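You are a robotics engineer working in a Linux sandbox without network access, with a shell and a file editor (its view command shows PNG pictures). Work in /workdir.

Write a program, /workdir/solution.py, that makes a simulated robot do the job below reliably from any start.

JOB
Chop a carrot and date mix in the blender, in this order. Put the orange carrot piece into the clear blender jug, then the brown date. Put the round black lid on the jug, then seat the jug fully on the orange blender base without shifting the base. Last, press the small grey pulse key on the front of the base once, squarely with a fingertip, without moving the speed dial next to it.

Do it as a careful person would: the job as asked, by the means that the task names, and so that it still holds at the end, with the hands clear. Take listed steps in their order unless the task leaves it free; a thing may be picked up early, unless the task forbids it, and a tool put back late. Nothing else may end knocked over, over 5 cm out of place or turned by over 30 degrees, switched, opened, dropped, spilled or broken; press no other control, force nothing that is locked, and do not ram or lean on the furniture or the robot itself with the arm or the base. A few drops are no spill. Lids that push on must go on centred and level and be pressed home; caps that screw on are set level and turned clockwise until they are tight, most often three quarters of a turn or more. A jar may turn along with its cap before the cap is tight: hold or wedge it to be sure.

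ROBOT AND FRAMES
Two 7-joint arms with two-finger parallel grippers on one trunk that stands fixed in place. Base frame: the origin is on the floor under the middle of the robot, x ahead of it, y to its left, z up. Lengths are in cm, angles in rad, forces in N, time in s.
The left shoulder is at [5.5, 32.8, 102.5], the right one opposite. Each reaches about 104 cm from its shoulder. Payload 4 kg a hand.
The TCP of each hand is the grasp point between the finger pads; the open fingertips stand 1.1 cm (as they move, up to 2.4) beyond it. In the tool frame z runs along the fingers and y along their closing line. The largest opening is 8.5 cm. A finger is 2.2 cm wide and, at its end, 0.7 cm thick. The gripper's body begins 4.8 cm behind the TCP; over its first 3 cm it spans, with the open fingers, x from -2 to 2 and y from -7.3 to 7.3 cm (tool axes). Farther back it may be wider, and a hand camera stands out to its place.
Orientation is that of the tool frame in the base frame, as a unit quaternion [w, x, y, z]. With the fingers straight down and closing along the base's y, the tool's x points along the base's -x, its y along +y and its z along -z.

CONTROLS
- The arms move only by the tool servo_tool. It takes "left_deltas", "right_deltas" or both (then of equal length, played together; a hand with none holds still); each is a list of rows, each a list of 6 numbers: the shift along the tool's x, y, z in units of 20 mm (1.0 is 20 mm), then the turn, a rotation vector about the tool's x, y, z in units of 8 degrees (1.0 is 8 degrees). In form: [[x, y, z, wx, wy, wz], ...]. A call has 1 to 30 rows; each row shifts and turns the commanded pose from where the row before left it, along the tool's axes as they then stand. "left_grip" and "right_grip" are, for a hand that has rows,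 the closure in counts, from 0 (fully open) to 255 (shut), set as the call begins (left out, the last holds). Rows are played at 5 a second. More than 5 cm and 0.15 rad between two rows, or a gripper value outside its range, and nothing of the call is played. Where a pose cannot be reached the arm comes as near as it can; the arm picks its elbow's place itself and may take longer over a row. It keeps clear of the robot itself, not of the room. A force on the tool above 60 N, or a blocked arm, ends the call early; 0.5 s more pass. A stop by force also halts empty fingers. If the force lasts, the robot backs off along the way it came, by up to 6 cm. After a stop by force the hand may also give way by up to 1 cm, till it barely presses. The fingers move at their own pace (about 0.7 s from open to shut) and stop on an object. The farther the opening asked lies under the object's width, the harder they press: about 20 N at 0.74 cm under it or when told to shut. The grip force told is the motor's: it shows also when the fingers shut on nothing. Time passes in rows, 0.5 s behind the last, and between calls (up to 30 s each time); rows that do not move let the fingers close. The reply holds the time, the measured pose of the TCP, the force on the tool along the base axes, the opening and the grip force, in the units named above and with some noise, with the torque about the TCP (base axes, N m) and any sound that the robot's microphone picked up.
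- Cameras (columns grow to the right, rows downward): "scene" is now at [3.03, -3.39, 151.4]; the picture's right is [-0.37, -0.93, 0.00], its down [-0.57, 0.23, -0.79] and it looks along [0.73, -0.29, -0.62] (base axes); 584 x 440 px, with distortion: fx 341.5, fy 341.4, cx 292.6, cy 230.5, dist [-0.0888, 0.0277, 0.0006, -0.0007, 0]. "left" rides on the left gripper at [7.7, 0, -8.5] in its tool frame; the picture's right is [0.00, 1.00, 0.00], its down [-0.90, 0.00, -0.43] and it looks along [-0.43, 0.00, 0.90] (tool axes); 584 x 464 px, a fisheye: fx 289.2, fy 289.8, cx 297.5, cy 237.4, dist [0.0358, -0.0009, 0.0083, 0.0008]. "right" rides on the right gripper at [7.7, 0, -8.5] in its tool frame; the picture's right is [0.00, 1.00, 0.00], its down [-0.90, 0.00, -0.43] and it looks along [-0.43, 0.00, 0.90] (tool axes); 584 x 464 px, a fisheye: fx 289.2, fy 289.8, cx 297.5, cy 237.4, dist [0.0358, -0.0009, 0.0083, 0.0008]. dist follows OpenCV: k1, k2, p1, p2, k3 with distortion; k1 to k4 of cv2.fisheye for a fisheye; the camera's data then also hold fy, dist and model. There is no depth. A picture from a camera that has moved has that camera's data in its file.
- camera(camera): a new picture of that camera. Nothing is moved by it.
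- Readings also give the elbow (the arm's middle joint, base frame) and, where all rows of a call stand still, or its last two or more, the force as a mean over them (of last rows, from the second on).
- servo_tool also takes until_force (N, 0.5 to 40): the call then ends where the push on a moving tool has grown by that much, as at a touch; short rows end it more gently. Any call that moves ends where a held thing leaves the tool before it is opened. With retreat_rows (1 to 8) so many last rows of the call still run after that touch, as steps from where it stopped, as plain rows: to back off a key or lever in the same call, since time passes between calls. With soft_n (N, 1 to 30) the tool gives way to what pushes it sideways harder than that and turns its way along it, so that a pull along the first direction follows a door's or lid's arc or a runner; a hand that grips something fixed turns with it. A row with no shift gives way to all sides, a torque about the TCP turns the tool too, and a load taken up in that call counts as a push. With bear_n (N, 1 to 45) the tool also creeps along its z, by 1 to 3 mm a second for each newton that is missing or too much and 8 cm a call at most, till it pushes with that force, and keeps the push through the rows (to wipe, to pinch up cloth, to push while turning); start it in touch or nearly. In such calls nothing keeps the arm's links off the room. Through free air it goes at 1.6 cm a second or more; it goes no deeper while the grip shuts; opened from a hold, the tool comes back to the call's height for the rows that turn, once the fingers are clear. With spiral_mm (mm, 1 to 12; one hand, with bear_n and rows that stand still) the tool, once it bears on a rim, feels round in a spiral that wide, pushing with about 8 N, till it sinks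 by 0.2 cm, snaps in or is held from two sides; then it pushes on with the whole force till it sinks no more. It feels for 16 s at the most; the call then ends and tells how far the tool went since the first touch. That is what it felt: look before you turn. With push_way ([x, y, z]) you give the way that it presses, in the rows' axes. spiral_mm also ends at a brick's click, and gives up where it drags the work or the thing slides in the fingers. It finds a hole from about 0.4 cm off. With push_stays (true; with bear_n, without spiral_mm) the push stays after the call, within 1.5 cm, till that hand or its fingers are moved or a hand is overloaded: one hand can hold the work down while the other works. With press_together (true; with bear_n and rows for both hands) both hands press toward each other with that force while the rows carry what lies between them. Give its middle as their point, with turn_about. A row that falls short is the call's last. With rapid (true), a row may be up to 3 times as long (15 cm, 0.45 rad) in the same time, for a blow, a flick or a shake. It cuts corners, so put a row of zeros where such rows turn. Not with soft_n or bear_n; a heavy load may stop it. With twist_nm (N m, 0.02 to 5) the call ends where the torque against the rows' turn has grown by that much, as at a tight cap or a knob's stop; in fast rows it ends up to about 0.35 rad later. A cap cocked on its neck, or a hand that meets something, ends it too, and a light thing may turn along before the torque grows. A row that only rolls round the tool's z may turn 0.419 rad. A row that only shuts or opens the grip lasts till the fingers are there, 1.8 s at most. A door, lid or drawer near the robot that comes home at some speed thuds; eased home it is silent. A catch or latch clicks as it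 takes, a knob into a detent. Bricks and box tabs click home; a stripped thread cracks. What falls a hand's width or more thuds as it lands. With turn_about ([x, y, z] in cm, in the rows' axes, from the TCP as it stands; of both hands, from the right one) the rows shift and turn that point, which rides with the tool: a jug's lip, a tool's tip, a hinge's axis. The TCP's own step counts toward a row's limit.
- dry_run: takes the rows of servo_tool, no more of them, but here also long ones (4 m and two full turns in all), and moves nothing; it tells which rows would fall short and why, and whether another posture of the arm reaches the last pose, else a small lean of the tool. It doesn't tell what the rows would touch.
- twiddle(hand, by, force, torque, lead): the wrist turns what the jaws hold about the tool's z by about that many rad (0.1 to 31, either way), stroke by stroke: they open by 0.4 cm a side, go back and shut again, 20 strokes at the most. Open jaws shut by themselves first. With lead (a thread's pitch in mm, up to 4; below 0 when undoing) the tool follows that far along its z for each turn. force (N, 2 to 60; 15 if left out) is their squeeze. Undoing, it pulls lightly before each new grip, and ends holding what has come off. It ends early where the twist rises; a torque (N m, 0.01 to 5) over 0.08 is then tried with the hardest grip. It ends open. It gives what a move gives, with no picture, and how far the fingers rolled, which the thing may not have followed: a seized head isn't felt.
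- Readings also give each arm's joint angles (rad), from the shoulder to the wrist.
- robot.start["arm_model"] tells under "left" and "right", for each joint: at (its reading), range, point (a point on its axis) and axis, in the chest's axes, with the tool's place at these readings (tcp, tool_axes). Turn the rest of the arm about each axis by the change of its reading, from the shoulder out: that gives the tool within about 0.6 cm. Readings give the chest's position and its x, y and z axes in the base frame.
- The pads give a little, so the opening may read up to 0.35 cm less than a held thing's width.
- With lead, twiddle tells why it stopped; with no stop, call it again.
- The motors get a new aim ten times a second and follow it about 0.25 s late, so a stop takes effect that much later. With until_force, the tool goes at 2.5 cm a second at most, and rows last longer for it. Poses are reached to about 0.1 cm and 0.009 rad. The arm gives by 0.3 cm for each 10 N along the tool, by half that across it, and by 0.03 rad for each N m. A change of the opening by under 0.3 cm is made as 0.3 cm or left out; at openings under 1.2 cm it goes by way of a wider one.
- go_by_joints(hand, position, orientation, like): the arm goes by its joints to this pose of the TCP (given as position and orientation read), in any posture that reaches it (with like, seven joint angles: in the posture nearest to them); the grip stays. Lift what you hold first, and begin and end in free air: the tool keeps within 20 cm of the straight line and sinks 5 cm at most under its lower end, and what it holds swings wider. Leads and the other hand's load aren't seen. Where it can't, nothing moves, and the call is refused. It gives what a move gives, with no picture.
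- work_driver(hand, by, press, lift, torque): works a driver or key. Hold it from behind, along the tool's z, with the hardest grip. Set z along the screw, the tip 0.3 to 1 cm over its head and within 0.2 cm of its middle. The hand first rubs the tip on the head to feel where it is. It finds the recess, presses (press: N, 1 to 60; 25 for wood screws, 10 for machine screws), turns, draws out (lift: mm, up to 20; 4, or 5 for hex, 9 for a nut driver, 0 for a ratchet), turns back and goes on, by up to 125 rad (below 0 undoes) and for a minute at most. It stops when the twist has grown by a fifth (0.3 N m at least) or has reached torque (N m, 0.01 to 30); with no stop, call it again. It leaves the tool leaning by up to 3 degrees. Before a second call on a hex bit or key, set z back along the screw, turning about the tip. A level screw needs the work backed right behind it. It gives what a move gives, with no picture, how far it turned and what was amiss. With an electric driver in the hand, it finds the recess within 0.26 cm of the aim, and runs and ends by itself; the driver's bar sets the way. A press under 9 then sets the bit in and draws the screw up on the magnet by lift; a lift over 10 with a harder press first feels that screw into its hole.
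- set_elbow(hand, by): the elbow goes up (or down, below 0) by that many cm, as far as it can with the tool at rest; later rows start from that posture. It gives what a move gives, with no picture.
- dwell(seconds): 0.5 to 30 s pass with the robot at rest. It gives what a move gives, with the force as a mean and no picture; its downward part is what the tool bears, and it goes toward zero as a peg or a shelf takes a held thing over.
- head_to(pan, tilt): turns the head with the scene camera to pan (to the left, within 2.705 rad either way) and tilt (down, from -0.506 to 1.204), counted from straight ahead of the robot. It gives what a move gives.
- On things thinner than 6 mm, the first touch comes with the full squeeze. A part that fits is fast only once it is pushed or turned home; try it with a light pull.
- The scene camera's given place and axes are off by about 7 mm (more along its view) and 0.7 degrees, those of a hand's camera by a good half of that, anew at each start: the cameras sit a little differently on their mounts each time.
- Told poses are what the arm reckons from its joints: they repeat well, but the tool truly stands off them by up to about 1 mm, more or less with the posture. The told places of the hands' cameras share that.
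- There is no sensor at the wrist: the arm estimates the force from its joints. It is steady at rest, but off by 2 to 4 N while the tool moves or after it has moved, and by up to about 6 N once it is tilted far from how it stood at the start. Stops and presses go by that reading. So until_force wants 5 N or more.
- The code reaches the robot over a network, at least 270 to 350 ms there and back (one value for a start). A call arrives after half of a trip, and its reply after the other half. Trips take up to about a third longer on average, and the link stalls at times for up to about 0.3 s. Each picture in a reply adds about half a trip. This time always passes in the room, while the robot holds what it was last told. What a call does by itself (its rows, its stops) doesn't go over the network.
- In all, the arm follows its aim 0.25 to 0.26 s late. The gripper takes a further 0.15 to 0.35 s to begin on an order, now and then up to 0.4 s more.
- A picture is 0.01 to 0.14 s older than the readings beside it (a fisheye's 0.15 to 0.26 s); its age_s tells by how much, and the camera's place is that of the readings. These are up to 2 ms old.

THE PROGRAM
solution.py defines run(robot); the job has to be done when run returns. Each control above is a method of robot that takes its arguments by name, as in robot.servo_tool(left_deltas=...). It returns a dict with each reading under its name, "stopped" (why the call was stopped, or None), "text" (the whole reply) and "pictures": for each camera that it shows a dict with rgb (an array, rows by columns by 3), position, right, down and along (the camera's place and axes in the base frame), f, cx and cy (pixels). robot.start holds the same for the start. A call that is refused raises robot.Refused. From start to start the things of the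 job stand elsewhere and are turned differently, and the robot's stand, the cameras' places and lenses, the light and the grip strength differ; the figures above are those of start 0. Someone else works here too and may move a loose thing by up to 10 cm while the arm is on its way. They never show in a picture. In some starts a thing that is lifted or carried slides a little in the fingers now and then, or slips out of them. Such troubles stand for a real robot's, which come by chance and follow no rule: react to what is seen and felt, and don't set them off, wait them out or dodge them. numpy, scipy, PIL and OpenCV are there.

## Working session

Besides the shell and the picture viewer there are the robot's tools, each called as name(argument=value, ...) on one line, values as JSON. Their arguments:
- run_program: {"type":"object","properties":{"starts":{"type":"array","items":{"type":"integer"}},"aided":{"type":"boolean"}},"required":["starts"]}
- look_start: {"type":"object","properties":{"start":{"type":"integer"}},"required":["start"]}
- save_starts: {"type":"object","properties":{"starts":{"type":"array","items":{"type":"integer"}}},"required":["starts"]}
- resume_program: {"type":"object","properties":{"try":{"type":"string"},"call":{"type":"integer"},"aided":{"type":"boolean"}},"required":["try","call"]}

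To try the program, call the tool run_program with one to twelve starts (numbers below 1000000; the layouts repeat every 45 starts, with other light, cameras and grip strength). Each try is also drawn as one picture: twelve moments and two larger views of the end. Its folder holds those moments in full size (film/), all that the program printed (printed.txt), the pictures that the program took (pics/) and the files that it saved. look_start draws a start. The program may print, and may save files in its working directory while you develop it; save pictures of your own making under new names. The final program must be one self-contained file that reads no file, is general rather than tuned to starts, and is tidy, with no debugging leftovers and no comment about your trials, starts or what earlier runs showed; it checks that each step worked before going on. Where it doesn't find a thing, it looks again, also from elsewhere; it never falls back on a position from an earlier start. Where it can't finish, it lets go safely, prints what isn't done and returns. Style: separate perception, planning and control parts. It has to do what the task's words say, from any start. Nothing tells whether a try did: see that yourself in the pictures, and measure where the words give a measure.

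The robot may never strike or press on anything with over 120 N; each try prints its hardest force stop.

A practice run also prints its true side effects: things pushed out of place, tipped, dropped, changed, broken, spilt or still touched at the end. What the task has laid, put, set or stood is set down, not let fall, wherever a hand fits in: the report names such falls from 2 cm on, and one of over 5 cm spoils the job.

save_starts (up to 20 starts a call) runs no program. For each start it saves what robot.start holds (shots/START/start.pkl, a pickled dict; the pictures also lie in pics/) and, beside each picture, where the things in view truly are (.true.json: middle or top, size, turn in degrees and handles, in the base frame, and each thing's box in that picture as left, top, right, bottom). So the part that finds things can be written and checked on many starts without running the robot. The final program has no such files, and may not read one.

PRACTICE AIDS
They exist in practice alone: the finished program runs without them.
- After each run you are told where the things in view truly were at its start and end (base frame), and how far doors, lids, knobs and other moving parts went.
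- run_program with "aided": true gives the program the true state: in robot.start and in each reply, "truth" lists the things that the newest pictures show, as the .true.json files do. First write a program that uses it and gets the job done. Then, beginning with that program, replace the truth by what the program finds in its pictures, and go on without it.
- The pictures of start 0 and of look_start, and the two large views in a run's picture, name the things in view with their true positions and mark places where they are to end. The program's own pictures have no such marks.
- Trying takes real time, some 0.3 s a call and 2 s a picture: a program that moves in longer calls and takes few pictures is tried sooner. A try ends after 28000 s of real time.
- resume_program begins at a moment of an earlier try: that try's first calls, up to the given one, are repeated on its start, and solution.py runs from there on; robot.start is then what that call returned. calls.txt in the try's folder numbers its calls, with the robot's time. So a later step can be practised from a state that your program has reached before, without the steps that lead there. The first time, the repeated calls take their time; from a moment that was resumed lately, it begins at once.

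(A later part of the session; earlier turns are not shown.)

```bash
cd /workdir && cat src/a_head.py src/b1_view.py
```

```text
"""Carrot and date into the blender jug, lid on, jug onto the base, one pulse.

Lengths are in cm, angles in rad, forces in N, all in the robot's base frame unless said otherwise.
The parts are: geometry, perception, planning, control, and the steps of the job.
"""
from contextlib import suppress
from copy import copy
from dataclasses import dataclass, field, replace
from functools import partial
from itertools import islice, product

import cv2
import numpy as np
from scipy import ndimage
from scipy.spatial.transform import Rotation

# ======================================================================================
# Geometry
# ======================================================================================

UP = np.array([0.0, 0.0, 1.0])
DEG = np.pi / 180
RANDOM = np.random.default_rng(0)


class Trouble(Exception):
    """A step has not worked."""


class OutOfReach(Trouble):
    """No free way was found."""


class Slipped(Trouble):
    """The fingers have lost what they held."""


def unit(v):
    return v / np.maximum(norm(v), 1e-12)[..., None]


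def norm(v):
    return np.sqrt(np.einsum("...i,...i", v, v))


def wrap(angle):
    return (angle + np.pi) % (2 * np.pi) - np.pi


def heading(yaw):
    return np.stack([np.cos(yaw), np.sin(yaw), np.zeros_like(yaw, float)], -1)


def bearing(v):
    return np.arctan2(v[..., 1], v[..., 0])


def turn(rotvec):
    return Rotation.from_rotvec(rotvec).as_matrix()


def turn_vector(matrix):
    return Rotation.from_matrix(matrix).as_rotvec()


@dataclass(eq=False)
class Pose:
    """A frame: its origin p and its axes, the columns of R."""
    p: np.ndarray
    R: np.ndarray = field(default_factory=lambda: np.eye(3))

    @staticmethod
    def upright(p, yaw=0.0):
        return Pose(np.array(p, float), turn(UP * yaw))

    def __matmul__(self, other):
        return Pose(self.at(other.p), self.R @ other.R)

    def at(self, local):
        return np.asarray(local, float) @ self.R.T + self.p

    def local(self, points):
        return (np.asarray(points, float) - self.p) @ self.R

    def inverse(self):
        return Pose(-self.p @ self.R, self.R.T)

    def shifted(self, by):
        return Pose(self.p + by, self.R)

    def back(self, distance):
        return self.shifted(-distance * self.R[:, 2])

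    def turned(self, rotvec, about):
        matrix = turn(rotvec)
        return Pose(about + matrix @ (self.p - about), matrix @ self.R)

    def angle_to(self, other):
        return norm(turn_vector(self.R.T @ other.R))

    def gap_to(self, other, lever):
        """The distance to another pose, with the turn between them counted at a lever's length."""
        return norm(other.p - self.p) + lever * self.angle_to(other)

    def steps_to(self, other, step, turn_step):
        """Evenly spaced poses on the straight way to another pose, that one included."""
        spin = turn_vector(self.R.T @ other.R)
        count = int(np.ceil(max(norm(other.p - self.p) / step, norm(spin) / turn_step, 1e-6)))
        return [Pose(self.p + (other.p - self.p) * t, self.R @ turn(spin * t))
                for t in np.arange(1, count + 1) / count]

    @property
    def yaw(self):
        return bearing(self.R[:, 0])

    @property
    def tilt(self):
        return np.arccos(np.clip(self.R[2, 2], -1, 1))


def tool_pose(p, yaw, pitch, roll=0.0):
    """Fingers pointing to the heading yaw, pitch below level; at roll 0 the camera is on top."""
    z = np.cos(pitch) * heading(yaw) - np.sin(pitch) * UP
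    x = np.sin(pitch) * heading(yaw) + np.cos(pitch) * UP
    return Pose(np.array(p, float), np.column_stack([x, np.cross(z, x), z]) @ turn(UP * roll))


@dataclass(eq=False)
class Column:
    """An upright round solid, hollow if it has a bore. The margin is the distance to keep from it."""
    foot: np.ndarray
    radius: float
    height: float
    margin: float = 4.0
    bore: float = -np.inf

    def distance(self, points):
        local = points - self.foot
        radius = np.hypot(local[..., 0], local[..., 1])
        out = np.maximum(radius - self.radius, self.bore - radius)
        over = np.abs(local[..., 2] - self.height / 2) - self.height / 2
        return np.hypot(np.maximum(out, 0), np.maximum(over, 0)) + np.minimum(np.maximum(out, over), 0)


@dataclass(eq=False)
class Box:
    """A solid between two corners in a frame."""
    frame: Pose
    low: tuple
    high: tuple
    margin: float = 4.0

    def distance(self, points):
        local = self.frame.local(points)
        out = np.maximum(self.low - local, local - self.high)
        return norm(np.maximum(out, 0)) + np.minimum(out.max(-1), 0)


@dataclass(eq=False)
class Rod:
    """A solid around the line between two points."""
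    a: np.ndarray
    b: np.ndarray
    radius: float
    margin: float = 4.0

    def distance(self, points):
        along = self.b - self.a
        t = np.clip(((points - self.a) * along).sum(-1) / (along * along).sum(-1), 0, 1)
        return norm(points - self.a - t[..., None] * along) - self.radius


@dataclass(eq=False)
class Group:
    """Several solids taken as one."""
    solids: list
    margin: float = 4.0

    def distance(self, points):
        return np.min([solid.distance(points) for solid in self.solids], 0)


# ======================================================================================
# The robot's build
# ======================================================================================

SIDES = ("left", "right")
FULL_OPENING = 8.5
BODY = [Column(np.zeros(3), 9.0, 140.0, 2.0), Column(UP * 140, 12.0, 25.0, 1.0),
        Box(Pose(np.zeros(3)), (-15, -45, 0), (20, 45, 77))]
# Each link's balls lie between two joints, at some share of the way, and have a radius.
LINK_BALLS = ([(1, 3, t, 5.8) for t in (0.25, 0.4, 0.55, 0.7)] + [(1, 3, 0.85, 6.5), (1, 3, 1.0, 7.5), (3, 5, 0.2, 6.5)]
              + [(3, 5, t, 5.5) for t in (0.4, 0.6, 0.8)] + [(3, 5, 1.0, 6.5)])


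def fingertip(opening):
    """How far the fingertips stand beyond the TCP."""
    return 2.45 - 1.35 * (max(opening, 0) / FULL_OPENING) ** 2.3


def hand_balls(opening):
    """Balls (x, y, z, radius in the tool frame) that cover the fingers, gripper, camera and wrist."""
    half, tip = opening / 2, fingertip(opening)
    side = [(0, half + 0.4, tip - 1.1, 1.1), (0, half + 0.6, tip - 2.8, 1.3), (0, half + 1.5, tip - 5.4, 1.9),
            (0, 3.7 + 0.45 * half, -6.0, 2.0), (0, 4.4 + 0.2 * half, -8.0, 2.1), (0, 1.8, -7.0, 2.3),
            (8.2, 0.9, -10.0, 2.1), (-4.0, 0.9, -10.2, 2.3), (6.2, 2.8, -15.8, 2.5)]
    middle = [(0, 0, z, 4.3) for z in (-12.5, -16.0, -19.5, -23.0, -27.0)] + [(6.2, 0, -15.8, 2.5)]
    return np.array(side + [(x, -y, z, r) for x, y, z, r in side] + middle)


class Chain:
    """Kinematics of one arm, for many postures at once."""

    def __init__(self, start, side):
        model = start["arm_model"][side]
        chest = Pose(np.array(start["chest position"]), np.array(start["chest axes"]).T)
        self.at = np.array(model["at"])
        self.low, self.high = np.array(model["range"]).T
        self.points = chest.at(model["point"])
        self.axes = unit(np.array(model["axis"]) @ chest.R.T)
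        self.tool = chest @ Pose(np.array(model["tcp"]), turn(turn_vector(np.array(model["tool_axes"]).T)))
        self.skew = np.array([np.cross(np.eye(3), axis) for axis in self.axes])
        self.shoulder = self.points[1]
        self.wrist = self.tool.local(self.points[5])
        self.upper, self.lower = norm(np.diff(self.points[1::2], axis=0))

    def forward(self, q):
        """TCP, tool axes, joint places and joint axes of each posture."""
        change = (np.atleast_2d(q) - self.at)[:, :, None, None]
        turns = np.eye(3) + np.sin(change) * self.skew + (1 - np.cos(change)) * (self.skew @ self.skew)
        R, shift = np.tile(np.eye(3), (len(change), 1, 1)), 0.0
        points, axes = [], []
        for j in range(7):
            points.append(R @ self.points[j] + shift)
            axes.append(R @ self.axes[j])
            R = R @ turns[:, j]
            shift = points[j] - R @ self.points[j]
        return R @ self.tool.p + shift, R @ self.tool.R, np.stack(points, 1), np.stack(axes, 1)

    def pose(self, q):
        tcp, R, _, _ = self.forward(q)
        return Pose(tcp[0], R[0])

    def reach(self, q, p, R, rounds):
        """Bring postures to tool poses by the least joint motion, as the robot's servo does."""
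        for _ in range(rounds):
            tcp, tool, points, axes = self.forward(q)
            twist = 0.5 * np.cross(tool, R, axis=-2).sum(-1)
            cosine = 0.5 * ((tool * R).sum((-1, -2)) - 1)
            error = np.hstack([(p - tcp) / 30, unit(twist) * np.arctan2(norm(twist), cosine)[:, None]])
            Jt = np.concatenate([np.cross(axes, tcp[:, None] - points) / 30, axes], 2)
            step = (Jt @ np.linalg.solve(Jt.transpose(0, 2, 1) @ Jt + 0.002 * np.eye(6), error[..., None]))[..., 0]
            step /= np.maximum(1, 2 * np.abs(step).max(1, keepdims=True))
            q = np.clip(q + step, self.low + 0.03, self.high - 0.03)
        return q, norm(error) < 0.006

    def spans(self, poses):
        """Whether the wrist lies neither too near nor too far from the shoulder at all these tool poses."""
        span = norm(np.array([pose.at(self.wrist) for pose in poses]) - self.shoulder)
        cosine = (span ** 2 - self.upper ** 2 - self.lower ** 2) / (2 * self.upper * self.lower)
        return np.cos(self.high[3] - 0.03) < cosine.min() and cosine.max() < np.cos(0.25)

    def slack(self, q):
        """How far each posture is from a joint's end or from a straight elbow."""
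        return np.minimum(np.minimum(q - self.low, self.high - q).min(-1), q[..., 3] - 0.2)

    def droop(self, q):
        """How far each posture's elbow is swung away from its highest place."""
        joints = self.forward(q)[2]
        line = unit(joints[:, 5] - self.shoulder)
        sides = unit(np.cross(line, joints[:, 3] - self.shoulder)), unit(np.cross(line, UP))
        return np.arccos(np.clip((sides[0] * sides[1]).sum(-1), -1, 1))

    def balls(self, q, hand):
        """Centres and radii of balls that cover the links, and of the hand's balls, in each posture."""
        tcp, R, joints, _ = self.forward(q)
        links = np.stack([joints[:, a] + t * (joints[:, b] - joints[:, a]) for a, b, t, _ in LINK_BALLS], 1)
        centres = np.concatenate([links, hand[:, :3] @ R.transpose(0, 2, 1) + tcp[:, None]], 1)
        return centres, np.r_[[ball[3] for ball in LINK_BALLS], hand[:, 3]]


# ======================================================================================
# Perception: pictures and the matching of outlines
# ======================================================================================

GREY, ORANGE = 0, 1


def sample(image, pixels):
    """Values of an image at fractional pixels."""
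    flat = pixels.reshape(-1, 2).astype(np.float32)
    grid = np.resize(flat, (len(flat) // 1000 + 1, 1000, 2))
    values = cv2.remap(image, grid, None, cv2.INTER_LINEAR)
    return values.reshape((-1,) + image.shape[2:])[:len(flat)].reshape(pixels.shape[:-1] + image.shape[2:])


def told_camera(picture):
    axes = np.column_stack([picture["right"], picture["down"], picture["along"]])
    return Pose(np.array(picture["position"], float), turn(turn_vector(axes)))


class View:
    """A picture with its lens and its camera's place; parts hidden by the given balls are left out."""

    def __init__(self, picture, camera, white=np.ones(3), blockers=()):
        self.camera = camera
        self.eye = camera.p
        self.focal = np.array([picture["f"], picture.get("fy", picture["f"])])
        self.middle = np.array([picture["cx"], picture["cy"]])
        self.dist = np.array(picture.get("dist", np.zeros(5)), float)
        self.fisheye = picture.get("model") == "fisheye"
        self.rgb = (picture["rgb"] / white).astype(np.float32)
        red, green, blue = cv2.split(self.rgb)
        self.channels = np.dstack([(red + green + blue) / 3, (red - blue) / 2])
        self.blockers = list(blockers)
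        self.free = self.free_pixels()

    def without(self, blockers):
        view = copy(self)
        view.blockers = self.blockers + list(blockers)
        view.free = view.free_pixels()
        return view

    def project(self, points):
        local = self.camera.local(points)
        x, y, z = local[..., 0], local[..., 1], local[..., 2]
        radius, k = np.hypot(x, y) + 1e-9, self.dist
        if self.fisheye:
            t = np.arctan2(radius, z)
            s = t * t
            flat = local[..., :2] * (t * (1 + s * (k[0] + s * (k[1] + s * (k[2] + s * k[3])))) / radius)[..., None]
        else:
            z = np.maximum(z, 0.5 * radius)
            x, y, s = x / z, y / z, (radius / z) ** 2
            scale = 1 + s * (k[0] + s * (k[1] + s * k[4]))
            flat = np.stack([x * scale + 2 * k[2] * x * y + k[3] * (s + 2 * x * x),
                             y * scale + 2 * k[3] * x * y + k[2] * (s + 2 * y * y)], -1)
        return flat * self.focal + self.middle

    def rays(self, pixels):
        pixels = np.asarray(pixels, float)
        bent = ((pixels - self.middle) / self.focal).reshape(-1, 1, 2)
        undistort = cv2.fisheye.undistortPoints if self.fisheye else cv2.undistortPoints
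        flat = undistort(bent, np.eye(3), self.dist).reshape(pixels.shape)
        return unit(np.concatenate([flat, np.ones(pixels.shape[:-1] + (1,))], -1)) @ self.camera.R.T

    def on_level(self, pixels, height):
        rays = self.rays(pixels)
        return self.eye + rays * (height - self.eye[2]) / np.minimum(rays[..., 2:], -0.02)

    def free_pixels(self):
        rows, columns = self.rgb.shape[:2]
        rays = self.rays(np.dstack(np.meshgrid(np.arange(1.5, columns, 4), np.arange(1.5, rows, 4))))
        free = rays @ self.camera.R[:, 2] > np.cos(62 * DEG)
        for *place, radius in self.blockers:
            centre = place - self.eye
            if norm(centre) > radius + 2:
                free &= rays @ centre < np.sqrt(centre @ centre - radius ** 2)
        free[[0, -1]] = free[:, [0, -1]] = False
        return cv2.resize(free.astype(np.float32), (columns, rows))

    def sees(self, points):
        return sample(self.free, self.project(points)) > 0.5


@dataclass(eq=False)
class Edges:
    """Points on a thing's edges, with the edges' directions and their lighter sides (zero if not known)."""
    points: np.ndarray
    along: np.ndarray
    lighter: np.ndarray
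    shown: np.ndarray = True
    channel: np.ndarray = GREY

    def __post_init__(self):
        shape = np.broadcast_shapes(self.points.shape[:-1], np.shape(self.shown))
        self.points, self.along, self.lighter = (np.broadcast_to(v, shape + (3,))
                                                 for v in (self.points, self.along, self.lighter))
        self.shown, self.channel = np.broadcast_to(self.shown, shape), np.broadcast_to(self.channel, shape)

    def __add__(self, other):
        axis = self.points.ndim - 2
        return Edges(*(np.concatenate(pair, axis) for pair in zip(vars(self).values(), vars(other).values())))

    def pictured(self, view, pose):
        """Pixels, normals toward the lighter side, and which of the points can be seen."""
        pixels = view.project(pose.at(self.points))
        normals = unit(view.project(pose.at(self.points + 0.02 * self.along)) - pixels)[..., ::-1] * [1, -1]
        side = ((view.project(pose.at(self.points + 0.02 * self.lighter)) - pixels) * normals).sum(-1, keepdims=True)
        return pixels, np.where(side < 0, -normals, normals), self.shown & (sample(view.free, pixels) > 0.5)


@dataclass(eq=False)
class Match:
    """A fitted pose, the share of the outline's visible points that lie on edges, and their number.

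    It is not whole if the thing's turn was not seen, and not sure if something else might look as much like it."""
    pose: Pose
    support: float
    seen: int
    whole: bool = True
    sure: bool = True


def outline_scores(views, outline, poses, blur):
    """How well the pictures' edges run along an outline, for poses that each hold a list of places."""
    total, count = 0.0, 0.0
    for view in views:
        smooth = cv2.GaussianBlur(view.channels, (0, 0), blur)
        slopes = np.stack([cv2.Sobel(smooth, -1, 1, 0), cv2.Sobel(smooth, -1, 0, 1)], -1) / 8
        slopes = slopes / np.hypot(norm(slopes), 2.0 / blur)[..., None]
        slopes = slopes.reshape(slopes.shape[:2] + (4,)).astype(np.float32)
        sums, counts = [], []
        for pose in poses:
            pose = Pose(pose.p.reshape(-1, 1, 3), pose.R)
            edges = outline(pose.local(view.eye))
            pixels, normals, seen = edges.pictured(view, pose)
            both = sample(slopes, pixels)
            slope = np.where(edges.channel[..., None] == GREY, both[..., :2], both[..., 2:])
            across = (slope * normals).sum(-1)
            askew = np.abs(slope[..., 0] * normals[..., 1] - slope[..., 1] * normals[..., 0])
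            agree = np.maximum(np.where(edges.lighter.any(-1), across, np.abs(across)) - askew, 0)
            sums.append((agree * seen).sum(-1))
            counts.append(0.7 * seen.sum(-1) + 0.3 * edges.shown.sum(-1))
        total, count = total + np.array(sums), count + np.array(counts)
    return total / np.maximum(count, 1)


def nearest_edges(view, edges, pose, reach):
    """For each point of an outline, the sharpest edge within reach pixels across it."""
    pixels, normals, seen = edges.pictured(view, pose)
    steps = np.arange(-reach - 2, reach + 2.1, 0.5)
    line = pixels[:, None] + steps[:, None] * normals[:, None]
    sideways = (normals[:, ::-1] * [1, -1])[:, None]
    both = np.mean([sample(view.channels, line + k * sideways) for k in (-2, -1, 0, 1, 2)], 0)
    profile = np.where(edges.channel[:, None] == GREY, both[..., 0], both[..., 1])
    slope = 2 * ndimage.gaussian_filter1d(profile, 1.4, order=1, mode="nearest")
    slope = np.where(edges.lighter.any(-1)[:, None], slope, np.abs(slope))
    before, here, after, steps = slope[:, 3:-5], slope[:, 4:-4], slope[:, 5:-3], steps[4:-4]
    peaks = np.where((here >= before) & (here > after) & (here > 0.8), here, 0)
    best = np.arange(len(peaks)), np.argmax(np.sqrt(peaks) / (1 + (steps / reach) ** 2), 1)
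    bend = np.maximum(2 * here[best] - before[best] - after[best], 1e-6)
    offset = steps[best[1]] + 0.25 * np.clip((after[best] - before[best]) / bend, -1, 1)
    return pixels + offset[:, None] * normals, normals, np.minimum(peaks[best] / 3, 1) * seen, seen


def fit_outline(views, outline, guess, spread, reaches=(6, 4, 3, 2, 2)):
    """Move a pose till its outline lies on the pictures' edges; spread is the doubt in its shifts and turns."""
    spread = np.array(spread, float)
    loose = spread > 0

    def moved(x):
        change = np.zeros(6)
        change[loose] = x * spread[loose]
        return guess @ Pose(change[:3], turn(change[3:]))

    def misses(pose):
        return np.concatenate([((view.project(pose.at(edges.points)) - pixels) * normals).sum(-1)
                               for view, edges, (pixels, normals, _, _) in zip(views, outlines, found)])

    x = np.zeros(loose.sum())
    for reach in reaches:
        outlines = [outline(moved(x).local(view.eye)) for view in views]
        found = [nearest_edges(view, edges, moved(x), reach) for view, edges in zip(views, outlines)]
        weights, seen = (np.concatenate([hits[k] for hits in found]) for k in (2, 3))
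        miss = misses(moved(x))
        slopes = np.column_stack([(misses(moved(x + 0.01 * axis)) - miss) / 0.01 for axis in np.eye(len(x))])
        step = np.zeros(len(x))
        for scale in np.geomspace(reach / 2, max(reach / 6, 0.4), 8):
            trust = weights / (1 + ((miss + slopes @ step) / scale) ** 2) ** 2 / max(scale, 0.7) ** 2
            step = -np.linalg.solve(slopes.T * trust @ slopes + np.eye(len(x)), slopes.T * trust @ miss + x)
        x = x + step
    on_edge = (np.abs(misses(moved(x))) < 1.0) * weights
    return Match(moved(x), on_edge.sum() / max(seen.sum(), 1), seen.sum())


def straight_edges(lines, spacing, **more):
    """Edges along lines, each given by its two ends and its lighter side."""
    rows = [(start + t * (end - start), unit(end - start), lighter) for start, end, lighter in np.array(lines, float)
            for t in np.linspace(0, 1, int(norm(end - start) / spacing) + 2)]
    return Edges(*np.array(rows).transpose(1, 0, 2), **more)


def mirrored(lines):
    return np.concatenate([lines, np.multiply(lines, [1, -1, 1])])


def best_apart(scores, places, distance, count):
    """The numbers of the best scores whose places lie at least that distance apart."""
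    scores, chosen = scores.copy(), []
    while len(chosen) < count and scores.max() > 0:
        chosen.append(np.argmax(scores))
        scores[norm(places - places[chosen[-1]]) < distance] = 0
    return chosen
```

```bash
cd /workdir && cat src/b2_shapes.py src/b3_find.py
```

```text
# ======================================================================================
# Perception: the shapes of the things
# ======================================================================================

OPEN_GRIPPER = straight_edges(mirrored([
    [(-1.04, 4.26, 0.48), (-1.05, 4.26, -2.33), (0, -1, 0)], [(0.64, 4.26, 1.09), (-0.80, 4.26, 1.07), (0, -1, 1)],
    [(1.14, 4.45, 0.71), (1.14, 4.84, 0.75), (0, 0, 1)], [(1.26, 7.29, -4.76), (1.25, 7.02, -6.86), (0, 1, 0)],
    [(0.88, 3.15, -4.63), (0.87, 2.33, -5.59), (0, -1, 1)], [(1.75, 3.82, -5.73), (1.74, 2.88, -6.82), (0, 1, -1)],
    [(1.08, 0.76, -4.88), (1.08, 1.51, -4.87), (0, 0, 1)], [(1.09, 0.14, -5.05), (1.09, 0.63, -4.91), (0, 0, 1)],
    [(0.87, 1.76, -5.07), (0.87, 2.17, -5.34), (0, 1, 1)], [(0.76, 5.59, -0.13), (0.76, 5.59, -1.83), (0, 1, 0)]]), 0.2)

# Each thing's frame has its origin in the middle of its underside. Round parts are given by radius and heights.
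# The jug's x points to its handle; the base's x points from its front to its back.
LID_DISC = (7.93, 1.2, 2.45)
KNOB_RADIUS = 2.85
JUG_FOOT = (5.17, 0.0, 2.25)
JUG_FLOOR_RADIUS = 4.78
JUG_WALL = ((4.97, 2.0), (7.47, 25.0))
JUG_HANDLE = ((7.6, 22.5), (9.2, 22.5), (10.3, 21.85), (10.6, 20.6), (10.6, 11.0), (9.8, 9.8), (6.8, 9.05))
HANDLE_RADIUS = 0.75
BASE_RING = (5.97, 6.34, 16.6, 18.1)
BASE_FOOT = (9.64, 9.73, 4.93)
# Each side of the control panel: where it meets the body (x, distance out) and its front edge (x, distance out).
PANEL_TOP = ((-8.45, 14.48), (-9.2, 14.55))
PANEL_BOTTOM = ((-9.4, -7.15), (-9.61, -7.2))
PANEL_SIDE = ((-9.19, 6.03), (-9.62, 5.85))
KEY_FACE = (-10.85, -4.0, 11.5)
KEY_RADIUS = 0.77
CARROT_HALF = np.array([2.75, 1.5, 1.45])
DATE_HALF = np.array([1.75, 0.88, 0.88])
PIECES = {"carrot": CARROT_HALF, "date": DATE_HALF}
LID_ON_JUG = Pose(UP * 23.8)
JUG_ON_BASE = Pose(UP * BASE_RING[2])

ROUND = heading(np.arange(48) * np.pi / 24)


def circle_edges(radius, height, lighter, **more):
    return Edges(ROUND * radius + UP * np.asarray(height)[..., None], np.cross(UP, ROUND), lighter, **more)


def facing(eye, radius):
    """How far the eye stands outside each point of an upright round wall."""
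    return (eye * ROUND).sum(-1) - radius


def lid_outline(eye):
    radius, low, high = LID_DISC
    return circle_edges(radius, np.where((facing(eye, radius) > 0) == (eye[..., 2] > low), low, high), ROUND)


def foot_outline(eye):
    """From above, the foot's own edge is lost in its shadow, and the edge of the floor inside shows instead."""
    radius, low, high = JUG_FOOT
    near = facing(eye, radius) > 0
    wide = facing(eye, radius) > 0.25 * eye[..., 2]
    floor = (norm(eye[..., :2]) < 0.4 * eye[..., 2]) & (facing(eye, radius) < 0.15 * eye[..., 2])
    return (circle_edges(np.where(floor, JUG_FLOOR_RADIUS, radius)[..., None], np.where(near & ~floor, low, high), ROUND)
            + circle_edges(radius, high, UP, shown=wide))


def wall_outline(eye):
    (low_radius, low), (high_radius, high) = JUG_WALL
    share = np.tile(np.linspace(0.05, 0.9, 12), 2)[:, None]
    radius_at_eye = low_radius + (high_radius - low_radius) * (eye[..., 2] - low) / (high - low)
    cosine = radius_at_eye / np.maximum(norm(eye[..., :2]), 1e-6)
    out = heading(bearing(eye) + np.repeat([-1, 1], 12) * np.arccos(np.clip(cosine, -1, 1)))
    bottom, top = out * low_radius + UP * low, out * high_radius + UP * high
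    return Edges(bottom + share * (top - bottom), unit(top - bottom), -out, cosine < 0.85)


def rim_outline(eye):
    radius, height = JUG_WALL[1]
    return circle_edges(radius, height, -ROUND, shown=facing(eye, radius) < 0)


def handle_outline(eye):
    corners = np.insert(JUG_HANDLE, 1, 0, axis=1)
    pieces = [(a + (k + 0.5) / count * (b - a), unit(b - a))
              for a, b, count in zip(corners, corners[1:], (2, 2, 2, 12, 2, 4)) for k in range(count)]
    middle, along = np.array(pieces * 2).transpose(1, 0, 2)
    to_eye = eye - middle
    to_eye = to_eye - along * (to_eye * along).sum(-1, keepdims=True)
    out = np.cross(along, unit(to_eye)) * np.repeat([-1, 1], len(pieces))[:, None]
    return Edges(middle + HANDLE_RADIUS * out, along, -out, norm(to_eye) > 0.3 * norm(eye - middle))


def base_outline(eye):
    inner, outer, floor, top = BASE_RING
    front, side, height = BASE_FOOT
    toward = (unit(eye * [1, 1, 0]) * ROUND).sum(-1)
    floor_shows = 2 * inner * np.abs(toward) * (eye[..., 2] - top) > 2.5 * norm(eye[..., :2])
    edges = (circle_edges(outer, floor, ROUND, shown=(facing(eye, outer) > 3) & (eye[..., 2] > top))
             + circle_edges(inner, np.where(facing(eye, inner) > 0, top, floor), -ROUND, shown=floor_shows)
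             + straight_edges([[(-front, -5.5, height), (-front, 5.5, height), UP]], 0.8, shown=eye[..., 0] < -14))
    for sign in (-1, 1):
        edges += straight_edges([[(-5.5, sign * side, height), (5.5, sign * side, height), UP]], 1.0,
                                shown=sign * eye[..., 1] > side + 5)
    left = np.array([0, 1.0, 0])
    for out, ends, rims in ((UP, (-4.8 * left, 4.8 * left), PANEL_TOP), (-UP, (-4.8 * left, 4.8 * left), PANEL_BOTTOM),
                            (left, (7.8 * UP, 13.2 * UP), PANEL_SIDE), (-left, (7.8 * UP, 13.2 * UP), PANEL_SIDE)):
        for (x, distance), side_shows in zip(rims, (True, False)):
            edges += straight_edges([[end + distance * out + [x, 0, 0] for end in ends] + [out]], 0.6,
                                    shown=((eye @ out > rims[0][1]) == side_shows) & (eye[..., 0] < -14))
    return Edges(edges.points, edges.along, edges.lighter, edges.shown, ORANGE)


def key_outline(eye):
    out = ROUND[::2, ::-1]
    return Edges(KEY_FACE + KEY_RADIUS * out, np.cross(out, [1, 0, 0]), -out, eye[..., 0] < KEY_FACE[0])


def date_outline(eye):
    sight = unit(eye / DATE_HALF)
    across = unit(np.cross(sight, [1, 0, 0]))
    out = ROUND[::2, :1] * across + ROUND[::2, 1:2] * np.cross(sight, across)
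    return Edges((out + UP) * DATE_HALF, np.cross(sight, out) * DATE_HALF, out / DATE_HALF)


def top_outline(eye):
    """The lid as it sits on the jug."""
    lid = lid_outline(LID_ON_JUG.local(eye))
    return Edges(LID_ON_JUG.at(lid.points), lid.along, lid.lighter)


def joined(*outlines):
    return lambda eye: sum((outline(eye) for outline in outlines[1:]), outlines[0](eye))


# ======================================================================================
# Perception: finding the things
# ======================================================================================

def find_mount_error(views, mount):
    """How a hand camera truly sits against its told place, from the open fingers in its pictures."""
    fingers = Edges(OPEN_GRIPPER.points - mount.p, OPEN_GRIPPER.along, OPEN_GRIPPER.lighter)
    steps = np.arange(-1, 1.01, 0.14)
    places = mount.p + np.stack(np.meshgrid(steps, steps, 1.5 * steps), -1).reshape(-1, 3)
    scores = outline_scores(views, lambda eye: fingers, [Pose(places)], 2.5)[0]
    matches = [fit_outline(views, lambda eye: fingers, Pose(places[i]), [0.3] * 3 + [0.005] * 3, (7, 5, 3, 2, 2))
               for i in best_apart(scores, places, 0.35, 4)]
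    best = max(matches, key=lambda match: match.support)
    return Match(mount.inverse() @ Pose(mount.p) @ best.pose.inverse() @ mount, best.support, best.seen)


def white_of(picture):
    """The colour in which a camera shows grey things."""
    pixels = picture["rgb"][::3, ::3].reshape(-1, 3).astype(float)
    pixels = pixels[pixels.mean(1) >= min(30, np.median(pixels.mean(1)))] + 1
    return np.median(pixels / pixels.mean(1, keepdims=True), 0)


def is_orange(rgb):
    red, green, blue = np.moveaxis(rgb, -1, 0)
    return (red > 1.75 * blue) & (red > 1.28 * green) & (green > 1.18 * blue) & (red > 45)


@dataclass(eq=False)
class Patch:
    """A level square to search, kept to the inside of a box if one is given, and how far things may lean on it."""
    centre: np.ndarray
    radius: float
    bounds: object = None
    lean: float = 0.0

    def grid(self, step):
        steps = np.arange(-self.radius, self.radius + step / 2, step)
        return self.centre + np.dstack([*np.meshgrid(steps, steps), np.zeros((len(steps), len(steps)))])

    def holds(self, points):
        return np.ones(points.shape[:-1], bool) if self.bounds is None else self.bounds.distance(points) <= 0

    def places(self, step):
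        points = self.grid(step).reshape(-1, 3)
        return points[self.holds(points)]


def likely_poses(view, outline, patch, yaws, count, step=0.8, height=0.0):
    """The upright poses on a patch at which the outline of a thing of that height matches a picture best."""
    places = patch.places(step)
    sights = unit(places[:, None] + np.outer([0, 0.5, 1], height * UP) - view.eye)
    places = places[(sights @ view.camera.R[:, 2]).max(1) > np.cos(60 * DEG)]
    if not len(places):
        return []
    blur = np.clip(0.45 * step * view.focal[0] / np.median(norm(places + height / 2 * UP - view.eye)), 1.2, 5)
    scores = outline_scores([view], outline, [Pose.upright(places, yaw) for yaw in yaws], blur)
    return [Pose.upright(places[i], yaws[np.argmax(scores[:, i])]) for i in best_apart(scores.max(0), places, 2.0, count)]


def best_match(matches, support, seen):
    return max((match for match in matches if match.support >= support and match.seen >= seen),
               key=lambda match: match.support, default=None)


def find_base(view, level, last=None):
    """The blender's base: where it last stood, or else among the large orange areas of a picture."""
    if last is not None and (match := best_match([refit_base(view, last)], 0.55, 70)):
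        return match
    orange = (is_orange(cv2.GaussianBlur(view.rgb, (0, 0), 1.0)) & (view.free > 0.5)).astype(np.uint8)
    _, _, stats, middles = cv2.connectedComponentsWithStats(cv2.morphologyEx(orange, cv2.MORPH_CLOSE, np.ones((15, 15))))
    matches = []
    for i in 1 + np.argsort(-stats[1:, 4])[:2]:
        spot = view.on_level(middles[i], level + 11)
        if stats[i, 4] * (norm(spot - view.eye) / view.focal[0]) ** 2 < 35:
            continue
        away = bearing(spot - view.eye)
        patch = Patch(spot + 4 * heading(away) - 11 * UP, 11)
        for guess in likely_poses(view, base_outline, patch, away + np.arange(-70, 71, 14) * DEG, 3, 1.0, 18):
            matches.append(refit_base(view, guess))
    return best_match(matches, 0.5, 70)


def refit_base(view, guess):
    return fit_outline([view], joined(base_outline, key_outline), guess, (1.5, 1.5, 0.5, 0, 0, 0.15), (8, 5, 3, 2, 2))


def find_jug(view, patch, lidded, last=None):
    """The standing jug; where its handle is not seen it keeps its last turn."""
    body = joined(foot_outline, wall_outline, top_outline if lidded else rim_outline)
    guesses = likely_poses(view, body, patch, [last.yaw if last else 0.0], 3, height=25) + ([last] if last else [])
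    matches = [fit_outline([view], body, guess, (1, 1, 0.3, patch.lean, patch.lean, 0), (10, 6, 4, 3, 2, 2))
               for guess in guesses]
    match = best_match(matches, 0.4, 50)
    if match is None:
        return None
    turns = [match.pose @ Pose.upright(np.zeros(3), angle) for angle in np.arange(0, 360, 3) * DEG]
    blur = np.clip(0.25 * view.focal[0] / norm(match.pose.p + 16 * UP - view.eye), 1.2, 5)
    guess = turns[np.argmax(outline_scores([view], handle_outline, turns, blur))]
    handle = best_match([fit_outline([view], handle_outline, guess, (0.2, 0.2, 0.2, 0, 0, 0.06))], 0.65, 24)
    if handle is None:
        return replace(match, whole=False, sure=match.support > 0.62 and match.seen > 75)
    return fit_outline([view], joined(body, handle_outline), handle.pose, (0.5, 0.5, 0.2, patch.lean, patch.lean, 0.06))


def find_hooked_jug(view, guess):
    """The jug as it hangs on the fingers, where it may have swung about its handle."""
    outline = joined(wall_outline, top_outline, handle_outline, foot_outline)
    handle = guess.at([JUG_HANDLE[3][0], 0, 0])
    matches = [fit_outline([view], outline, guess.turned(UP * swing * DEG, handle), (1, 1, 0.5, 0.06, 0.06, 0.12),
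                           (16, 10, 6, 4, 3, 3)) for swing in (0, -8, 8, -16, 16)]
    return best_match(matches, 0.4, 30)


def find_lid(view, patch):
    """The lid, lying with its knob up."""
    matches = [fit_outline([view], lid_outline, guess, (1, 1, 0.15 + 10 * patch.lean, patch.lean, patch.lean, 0),
                           (10, 6, 4, 3, 2, 2)) for guess in likely_poses(view, lid_outline, patch, [0.0], 3)]
    return best_match([match for match in matches if is_black_disc(view, match.pose)], 0.5, 20)


def find_held_lid(view, guess):
    """The lid in the fingers, where it may have slid or sagged."""
    matches = [fit_outline([view], lid_outline, guess.shifted(slide * guess.R[:, 0]), (0.6, 0.15, 0.3, 0.01, 0.06, 0),
                           (14, 8, 4, 3, 2)) for slide in (0, -1, 1)]
    return best_match(matches, 0.5, 14)


def is_black_disc(view, lid):
    shades = []
    for radii in ((2, 4, 5.5, 7), (9.5, 11)):
        points = lid.at(np.vstack([ROUND * radius + 2 * UP for radius in radii]))
        shades.append(sample(view.channels, view.project(points))[view.sees(points), GREY])
    return min(map(len, shades)) > 20 and np.percentile(shades[0], 80) < 0.72 * np.median(shades[1])


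def top_view(view, patch, height, step):
    """A patch as seen from above at some height: its points, their colours and which of them are seen."""
    points = patch.grid(step) + UP * height
    return points, sample(cv2.GaussianBlur(view.rgb, (0, 0), 0.8), view.project(points)), view.sees(points)


def find_carrot(view, patch, step=0.15):
    """The carrot piece: an orange spot of its size that is wholly in view."""
    points, colours, seen = top_view(view, patch, CARROT_HALF[2], step)
    labels, _ = ndimage.label(ndimage.binary_opening(is_orange(colours), iterations=3))
    matches = []
    for number, box in enumerate(ndimage.find_objects(labels), 1):
        inside = labels[box] == number
        middle = points[box][inside].mean(0)
        slant = (middle - view.eye)[:2] / (view.eye - middle)[2]
        share = inside.sum() * step ** 2 / (4 * CARROT_HALF[0] * CARROT_HALF[1] * np.hypot(1, norm(slant)))
        if patch.holds(middle) and seen[box][inside].mean() > 0.8:
            _, axes = np.linalg.eigh(np.cov(points[box][inside][:, :2].T) - np.outer(slant, slant) * CARROT_HALF[2] ** 2 / 3)
            pose = Pose.upright(middle - UP * CARROT_HALF[2], bearing(axes[:, 1]))
            matches.append(Match(pose, min(share, 1 / share), inside.sum()))
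    return best_match(matches, 0.4, 1)


def find_date(view, patch, step=0.2):
    """The date: a brown spot of its size that is much darker than all around it."""
    points, colours, seen = top_view(view, patch, DATE_HALF[2], step)
    red, green, blue = cv2.split(cv2.GaussianBlur(colours, (0, 0), 0.4 / step) + 1)
    shade = green + blue
    shifts = np.round(ROUND[::3, :2] * 2.6 / step).astype(int)
    around = np.sort([np.roll(shade, shift, (0, 1)) for shift in shifts], 0)[2:6].mean(0)
    darkness = (1 - shade / around) * np.clip((2 * red / shade - 1.08) / 0.12, 0, 1) * seen * patch.holds(points)
    darkness, points = darkness.ravel(), points.reshape(-1, 3) - UP * DATE_HALF[2]
    matches = []
    for i in best_apart(np.where(darkness > 0.25, darkness, 0), points, 3.0, 3):
        for guess in likely_poses(view, date_outline, Patch(points[i], 0.6), np.arange(0, 180, 15) * DEG, 1, step):
            match = fit_outline([view], date_outline, guess, (0.3, 0.3, 0, 0, 0, 0.3), (3, 2, 2))
            score = darkness[i] * (0.5 + 0.5 * match.support)
            matches.append(Match(match.pose, score, match.seen, sure=score > 0.4))
    return best_match(matches, 0.25, 18)
```

```bash
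cd /workdir && cat src/b4_kitchen.py src/c1_plan.py
```

```text
# ======================================================================================
# Perception: the cameras and what is known of the room
# ======================================================================================

COUNTER = 84.9


class Eyes:
    """Makes views of pictures. Pictures that show a hand's open fingers correct the place of its camera."""
    FINGER_VIEWS = 4

    def __init__(self, pictures):
        self.whites = {camera: [] for camera in pictures}
        self.errors = {camera: Pose(np.zeros(3)) for camera in pictures}
        self.finger_views = {side: [] for side in SIDES}

    def view(self, camera, picture, arms):
        self.whites[camera].append(white_of(picture))
        for arm in arms:
            if arm.side == camera and arm.load is None and abs(arm.opening - FULL_OPENING) < 0.1:
                self.calibrate(camera, picture, arm.pose)
        balls = [arm.chain.balls(arm.q, arm.hand()) for arm in arms]
        blockers = np.vstack([np.column_stack([centres[0], radii]) for centres, radii in balls])
        return View(picture, told_camera(picture) @ self.errors[camera], np.median(self.whites[camera], 0), blockers)

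    def calibrate(self, side, picture, tool):
        views = self.finger_views[side]
        if len(views) < self.FINGER_VIEWS:
            mount = views[0].camera if views else tool.inverse() @ told_camera(picture)
            views.append(View(picture, mount))
            match = find_mount_error(views, mount)
            if match.support > 0.4:
                self.errors[side] = match.pose

    def align_head(self, sightings):
        """Turn the head's camera so that it sees things where the hands' cameras saw them at the same time."""
        turns = [np.cross(unit(view.camera.local(match.pose.p)), unit(view.camera.local(near.pose.p)))
                 for (name, view, match), (same, hand_view, near) in product(sightings, repeat=2)
                 if name == same and hand_view.fisheye and not view.fisheye and norm(match.pose.p - near.pose.p) < 6]
        if turns:
            self.errors["scene"] = Pose(np.zeros(3), turn(np.median(turns, 0)))


class Kitchen:
    """The things as last seen, and the zones to keep out of, laid out from where the blender's base is found."""

    def __init__(self):
        self.things, self.ranges = {}, {}
        self.loose = ["base", "jug", "lid", "carrot", "date"]
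        self.lidded = self.handle_seen = False
        self.frame = self.worktop = None
        self.zones = [Box(Pose(np.zeros(3)), (-200, -200, 0), (200, 200, COUNTER + 18), 2.0)]

    def lay_out(self, base):
        frame = self.frame = Pose.upright(np.r_[base.p[:2], COUNTER], base.yaw)
        self.worktop = Box(frame, (-30, -15, -5), (15, 105, 50))
        counter = [Box(frame, (-28, -60, -90), (30, 300, -0.5), 0.8), Box(frame, (-28, -60, -90), (30, 300, -4))]
        walls = [Box(frame, (20, -200, -90), (90, 300, 200)), Box(frame, (-300, -100, -90), (90, -47, 200))]
        cupboards = [Box(frame, (-15, 18, 68), (30, 300, 200)), Box(frame, (-300, -60, 68), (-55, -12, 200))]
        sink_and_juicer = [Box(frame, (-300, -60, -90), (-38, 13, 3), 2.5), Box(frame, (-9, 21, 0), (14, 47, 26), 3.0)]
        vessels = [Column(frame.at([x, y, 0]), radius, height) for x, y, radius, height in (
            (-50.5, -17, 9.2, 35), (-50.5, -17, 4, 43), (-71.5, -6, 12.8, 39), (-71.5, -6, 5, 49), (-88.5, -0.6, 3.6, 33),
            (-7, -21, 8, 25), (-22.5, -39, 13, 25), (1, 30, 5, 36), (0, 58, 8, 18), (-10, 114, 17, 17))]
        self.zones = counter + walls + cupboards + sink_and_juicer + vessels

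    def solids(self):
        """The things' names and shapes."""
        for name, pose in self.things.items():
            if name == "base":
                yield name, Box(pose, (-11, -9.8, 0), (9.8, 9.8, 15.5), 2.0)
                yield name, Column(pose.p, 6.5, BASE_RING[3], 2.0)
            elif name == "jug":
                yield name, Column(pose.p, 6.3, 14, 3.0)
                yield name, Column(pose.p + 14 * UP, 7.5, 11, 3.0, bore=6.9)
                yield "handle", Rod(pose.at([10, 0, 10]), pose.at([10, 0, 22]), 1.5, 3.0)
            elif name in PIECES:
                length, radius, _ = PIECES[name]
                yield name, Rod(pose.at([radius - length, 0, radius]), pose.at([length - radius, 0, radius]), radius, 1.5)
            if name == "lid" or (name == "jug" and self.lidded):
                underside = pose.p if name == "lid" else pose.at(LID_ON_JUG.p)
                yield name, Column(underside, 8.0, 3.0, 2.0)
                yield name, Column(underside, 3.0, 5.2, 2.0)

    def obstacles(self, margins):
        """All obstacles; some things may be given other margins, and with a margin of 0 they are left out."""
        solids = [replace(solid, margin=margins.get(name, solid.margin)) for name, solid in self.solids()]
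        return BODY + self.zones + [solid for solid in solids if solid.margin > 0]

    def patch(self, name, anywhere):
        if anywhere or name not in self.things:
            return Patch(self.frame.at([-8, 45, 0]), 62, self.worktop)
        last = self.things[name].p
        return Patch(last, 14, lean=0.06) if last[2] > COUNTER + 5 else Patch(np.r_[last[:2], COUNTER], 14)

    def look_alikes(self, name):
        """Balls around the other orange and brown things, and around what is in the jug."""
        shapes = {"base": (10, 14), "jug": (6, 6.5), "carrot": (1.5, 3.4)}
        return [np.r_[self.things[other].p + height * UP, radius] for other, (height, radius) in shapes.items()
                if other != name and other in self.things]

    def find(self, name, view, anywhere):
        """Look for a thing in a view, near its last place or anywhere on the counter."""
        if name == "base":
            return find_base(view, COUNTER, self.things.get(name))
        if self.frame is None:
            return None
        patch = self.patch(name, anywhere)
        if name == "jug":
            return find_jug(view, patch, self.lidded, self.things.get(name))
        if name == "lid":
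            return find_lid(view, patch)
        return (find_carrot if name == "carrot" else find_date)(view.without(self.look_alikes(name)), patch)

    def spot(self, name, view, anywhere=False, wanted=True):
        """Find a thing and note its pose; an earlier sighting from nearer by holds till the thing is seen to move.

        An unsure match at a new place only counts for a piece that is wanted, since a closer look will follow."""
        match = self.find(name, view, anywhere)
        if match is None:
            return None
        last = self.things.get(name)
        if name in PIECES and last is not None and match.pose.angle_to(last) > np.pi / 2:
            match.pose = match.pose.turned(np.pi * UP, match.pose.p)
        distance = norm(match.pose.p - view.eye)
        moved = last is None or match.pose.gap_to(last, 4) > 0.6 + (max(distance, self.ranges[name]) / 60) ** 2
        if moved and not (match.sure or (wanted and name in PIECES)):
            return None
        if name == "jug":
            self.handle_seen = match.whole or (self.handle_seen and not moved)
        if moved or distance < 1.2 * self.ranges[name]:
            if name == "base" and (last is None or (not moved and norm((last.p - self.frame.p)[:2]) < 0.1)):
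                self.lay_out(match.pose)
            self.things[name], self.ranges[name] = match.pose, distance
        return match

    def take_away(self, name):
        self.loose.remove(name)
        return self.things.pop(name)

    def expect(self, name, pose):
        """Note that a thing is out of the hand, and where it should now be."""
        if name not in self.loose:
            self.loose.append(name)
        self.things[name], self.ranges[name] = Pose.upright(pose.p, 0.0 if name == "lid" else pose.yaw), 80.0


# ======================================================================================
# Planning: postures and ways for an arm
# ======================================================================================

@dataclass(eq=False)
class Option:
    """One way to do a step: tool poses that are passed in straight lines."""
    poses: list
    cost: float = 0.0


@dataclass(eq=False)
class Plan:
    """An option, the arm's postures along it, and the straight moves that lead to it (None if by the joints)."""
    option: Option
    cost: float
    postures: np.ndarray
    lead: list = None


def sample_ways(ways):
    """Places and axes along several ways of equally many poses, step by step."""
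    places = np.array([[pose.p for pose in way] for way in ways])
    axes = np.array([[pose.R for pose in way] for way in ways])
    yield places[:, 0], axes[:, 0]
    for k in range(places.shape[1] - 1):
        shift = places[:, k + 1] - places[:, k]
        spin = turn_vector(axes[:, k].transpose(0, 2, 1) @ axes[:, k + 1])
        count = int(np.ceil(max(norm(shift).max() / 3.0, norm(spin).max() / 0.17, 1)))
        for t in np.arange(1, count + 1) / count:
            yield places[:, k] + t * shift, axes[:, k] @ turn(t * spin)


class ArmPlanner:
    """Plans for one arm in posture q. The obstacles on the way to a step may differ from those within it."""

    def __init__(self, chain, q, hand, on_the_way, within):
        self.chain, self.q, self.hand = chain, q, hand
        self.on_the_way, self.within = on_the_way, within

    def gaps(self, q, obstacles):
        """The distances from each obstacle, and last from the arm's own upper part, in each posture."""
        centres, radii = self.chain.balls(q, self.hand)
        links = len(LINK_BALLS)
        middle = centres[:, links:].mean(1)
        size = (norm(centres[0, links:] - middle[0]) + radii[links:]).max()
        gaps = []
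        for obstacle in obstacles:
            gap = obstacle.distance(middle) - size
            near = gap < obstacle.margin
            gap[near] = (obstacle.distance(centres[near, links:]) - radii[links:]).min(-1)
            gaps.append(np.minimum(gap, (obstacle.distance(centres[:, :links]) - radii[:links]).min(-1)))
        own = [Rod(self.chain.shoulder, end, 5.5) for end in (centres[:, 5:6], self.chain.shoulder - 30 * UP)]
        gaps.append(np.min([rod.distance(centres[:, links:]) - radii[links:] for rod in own], (0, 2)))
        return np.array(gaps).T / ([obstacle.margin for obstacle in obstacles] + [3.0])

    def follow(self, ways, which, q, obstacles, least=0.0):
        """Follow the numbered ways from these postures: which get through, at what cost, and by what postures."""
        alive, cost, tracks = np.arange(len(q)), np.zeros(len(q)), []
        gaps, slack = np.ones((len(q), len(obstacles) + 1)), np.ones(len(q))
        for p, R in sample_ways(ways):
            if not len(alive):
                break
            moved, reached = self.chain.reach(q[alive], p[which[alive]], R[which[alive]], 4)
            jump = np.abs(moved - q[alive]).max(1)
            gaps[alive] = np.minimum(gaps[alive], self.gaps(moved, obstacles))
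            slack[alive] = np.minimum(slack[alive], self.chain.slack(moved) / 0.3)
            cost[alive] += 2 * np.maximum(jump - 0.3, 0)
            q = q.copy()
            q[alive] = moved
            tracks.append(q)
            alive = alive[reached & (gaps[alive] >= least).all(1) & (jump < 0.7)]
        cost += 2 * ((1 - gaps) ** 2).sum(1) + (1 - slack) ** 2
        return alive, cost[alive], np.stack(tracks or [q], 1)[alive]

    def rate(self, options, which, q, costs, leads):
        """Plans for the numbered options, begun in these postures."""
        alive, strain, tracks = self.follow([option.poses for option in options], which, q, self.within)
        if not len(alive):
            return []
        costs = costs[alive] + strain + 0.3 * self.chain.droop(q[alive]) ** 2
        return [Plan(options[i], options[i].cost + cost, track, leads and leads[i])
                for i, cost, track in zip(which[alive], costs, tracks)]

    def led_plans(self, options, rise):
        """Plans that reach their options in a straight line or, with a rise, up, across and down."""
        here = self.chain.pose(self.q)
        leads = [[option.poses[0]] for option in options]
        if rise is not None:
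            leads = [[pose.shifted(UP * (max(here.p[2], goal.p[2]) + rise - pose.p[2])) for pose in (here, goal)] + [goal]
                     for goal, in leads]
        gaps = np.minimum(self.gaps(self.q, self.on_the_way)[0], 1)
        at_rest = 2 * ((1 - gaps) ** 2).sum() + max(1 - self.chain.slack(self.q) / 0.3, 0) ** 2
        alive, strain, tracks = self.follow([[here] + lead for lead in leads], np.arange(len(leads)),
                                            np.tile(self.q, (len(leads), 1)), self.on_the_way, np.minimum(gaps - 0.1, 0))
        q = tracks[:, -1]
        return self.rate(options, alive, q, strain - at_rest + 0.05 * norm(q - self.q) + 0.01 * (rise or 0), leads)

    def joint_plans(self, options, cost):
        """Plans that begin in any posture."""
        which = np.repeat(np.arange(len(options)), min(900 // len(options), 120))
        seeds = RANDOM.uniform([-2.8, -1.3, -2.8, 0.5, -1.6, -0.6, -2.6], [2.8, 1.3, 2.8, 2.3, 1.6, 1.9, 2.6],
                               (len(which), 7))
        seeds[::3] = self.q + RANDOM.normal(0, 0.5, seeds[::3].shape)
        p, R = next(sample_ways([option.poses for option in options]))
        q, reached = self.chain.reach(seeds, p[which], R[which], 20)
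        usable = reached & (self.chain.droop(q) < 1.5)
        which, q = which[usable], q[usable]
        return self.rate(options, which, q, cost + 0.05 * norm(q - self.q), None)

    def plans(self, options, joint_cost=0.5):
        """Plans for the options, best first; dearer options and ways are only tried while they may pay."""
        options = sorted((option for option in options if self.chain.spans(option.poses)), key=lambda o: o.cost)
        plans, best = [], np.inf
        for batch in (options[i:i + 30] for i in range(0, len(options), 30)):
            for rise in (None, 0, 8, 20):
                if best > batch[0].cost + 0.3 + 0.01 * (rise or 0):
                    plans += self.led_plans(batch, rise)
                    best = min((plan.cost for plan in plans), default=np.inf)
            if best > batch[0].cost + 0.2 + joint_cost:
                plans += self.joint_plans(batch, joint_cost)
                best = min((plan.cost for plan in plans), default=np.inf)
        return sorted(plans, key=lambda plan: plan.cost)

    def legs_clear(self, starts, ends):
        """Whether straight joint moves keep their distance, or at least do not close in near tight ends."""
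        starts, ends = np.broadcast_arrays(np.atleast_2d(starts), np.atleast_2d(ends))
        t = np.linspace(0, 1, int(np.clip(np.abs(ends - starts).max() / 0.08, 8, 40)))
        q = (starts[:, None] + t[:, None] * (ends - starts)[:, None]).reshape(-1, 7)
        wide = [replace(obstacle, margin=4.0) if obstacle not in BODY else obstacle for obstacle in self.on_the_way]
        gap = self.gaps(q, wide).reshape(len(starts), len(t), -1)
        gained = (norm(ends - starts)[:, None] * t)[..., None]
        needed = np.minimum(0.9, np.minimum(gap[:, :1] + gained, gap[:, -1:] + gained[:, ::-1]) - 0.15)
        tcp = self.chain.forward(q)[0].reshape(len(starts), -1, 3)
        line = tcp[:, :1] + t[:, None] * (tcp[:, -1:] - tcp[:, :1])
        sag = np.minimum(tcp[:, 0, 2], tcp[:, -1, 2]) - tcp[..., 2].min(1)
        return (gap >= needed).all((1, 2)) & (norm(tcp - line).max(1) < 16) & (sag < 3.5)

    def route(self, goal):
        """Postures to pass by straight joint moves, ending with the goal, or None."""
        start = self.q
        if self.legs_clear(start, goal)[0]:
            return [goal]
        from_start, to_goal = np.empty((0, 7)), np.empty((0, 7))
        for spread in (0.25, 0.45, 0.7):
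            via = start + RANDOM.random((400, 1)) * (goal - start) + RANDOM.normal(0, spread, (400, 7))
            via = via[(self.chain.slack(via) > 0.1) & (self.chain.droop(via) < 1.2)
                      & (self.gaps(via, self.on_the_way).min(1) > 1)]
            via = via[np.argsort(norm(via - start) + norm(via - goal))][:60]
            if not len(via):
                continue
            out, on = self.legs_clear(start, via), self.legs_clear(via, goal)
            if (out & on).any():
                return [via[np.argmax(out & on)], goal]
            from_start, to_goal = np.vstack([from_start, via[out]]), np.vstack([to_goal, via[on]])
            length = norm(from_start - start)[:, None] + norm(from_start[:, None] - to_goal) + norm(to_goal - goal)
            if length.size:
                a, b = np.unravel_index(np.argsort(length, axis=None)[:100], length.shape)
                joined = self.legs_clear(from_start[a], to_goal[b])
                if joined.any():
                    return [from_start[a[np.argmax(joined)]], to_goal[b[np.argmax(joined)]], goal]
        return None

    def first_passable(self, plans):
        """The first plan that the arm can get to, and its route if that is by the joints."""
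        tried = []
        for plan in plans:
            if plan.lead is not None:
                return plan, None
            if len(tried) < 4 and all(np.abs(plan.postures[0] - q).max() > 0.6 for q in tried):
                tried.append(plan.postures[0])
                route = self.route(plan.postures[0])
                if route is not None:
                    return plan, route
        return None, None


def arm_obstacles(chain, q):
    """An arm in one posture, as obstacles for the other arm."""
    joints, tool = chain.forward(q)[2][0], chain.pose(q)
    return [Rod(joints[1], joints[3], 7.5), Rod(joints[3], joints[5], 7.0),
            Rod(joints[5], tool.p, 6.0), Rod(tool.at([2, 0, -13]), tool.at([2, 0, -7]), 9.0)]
```

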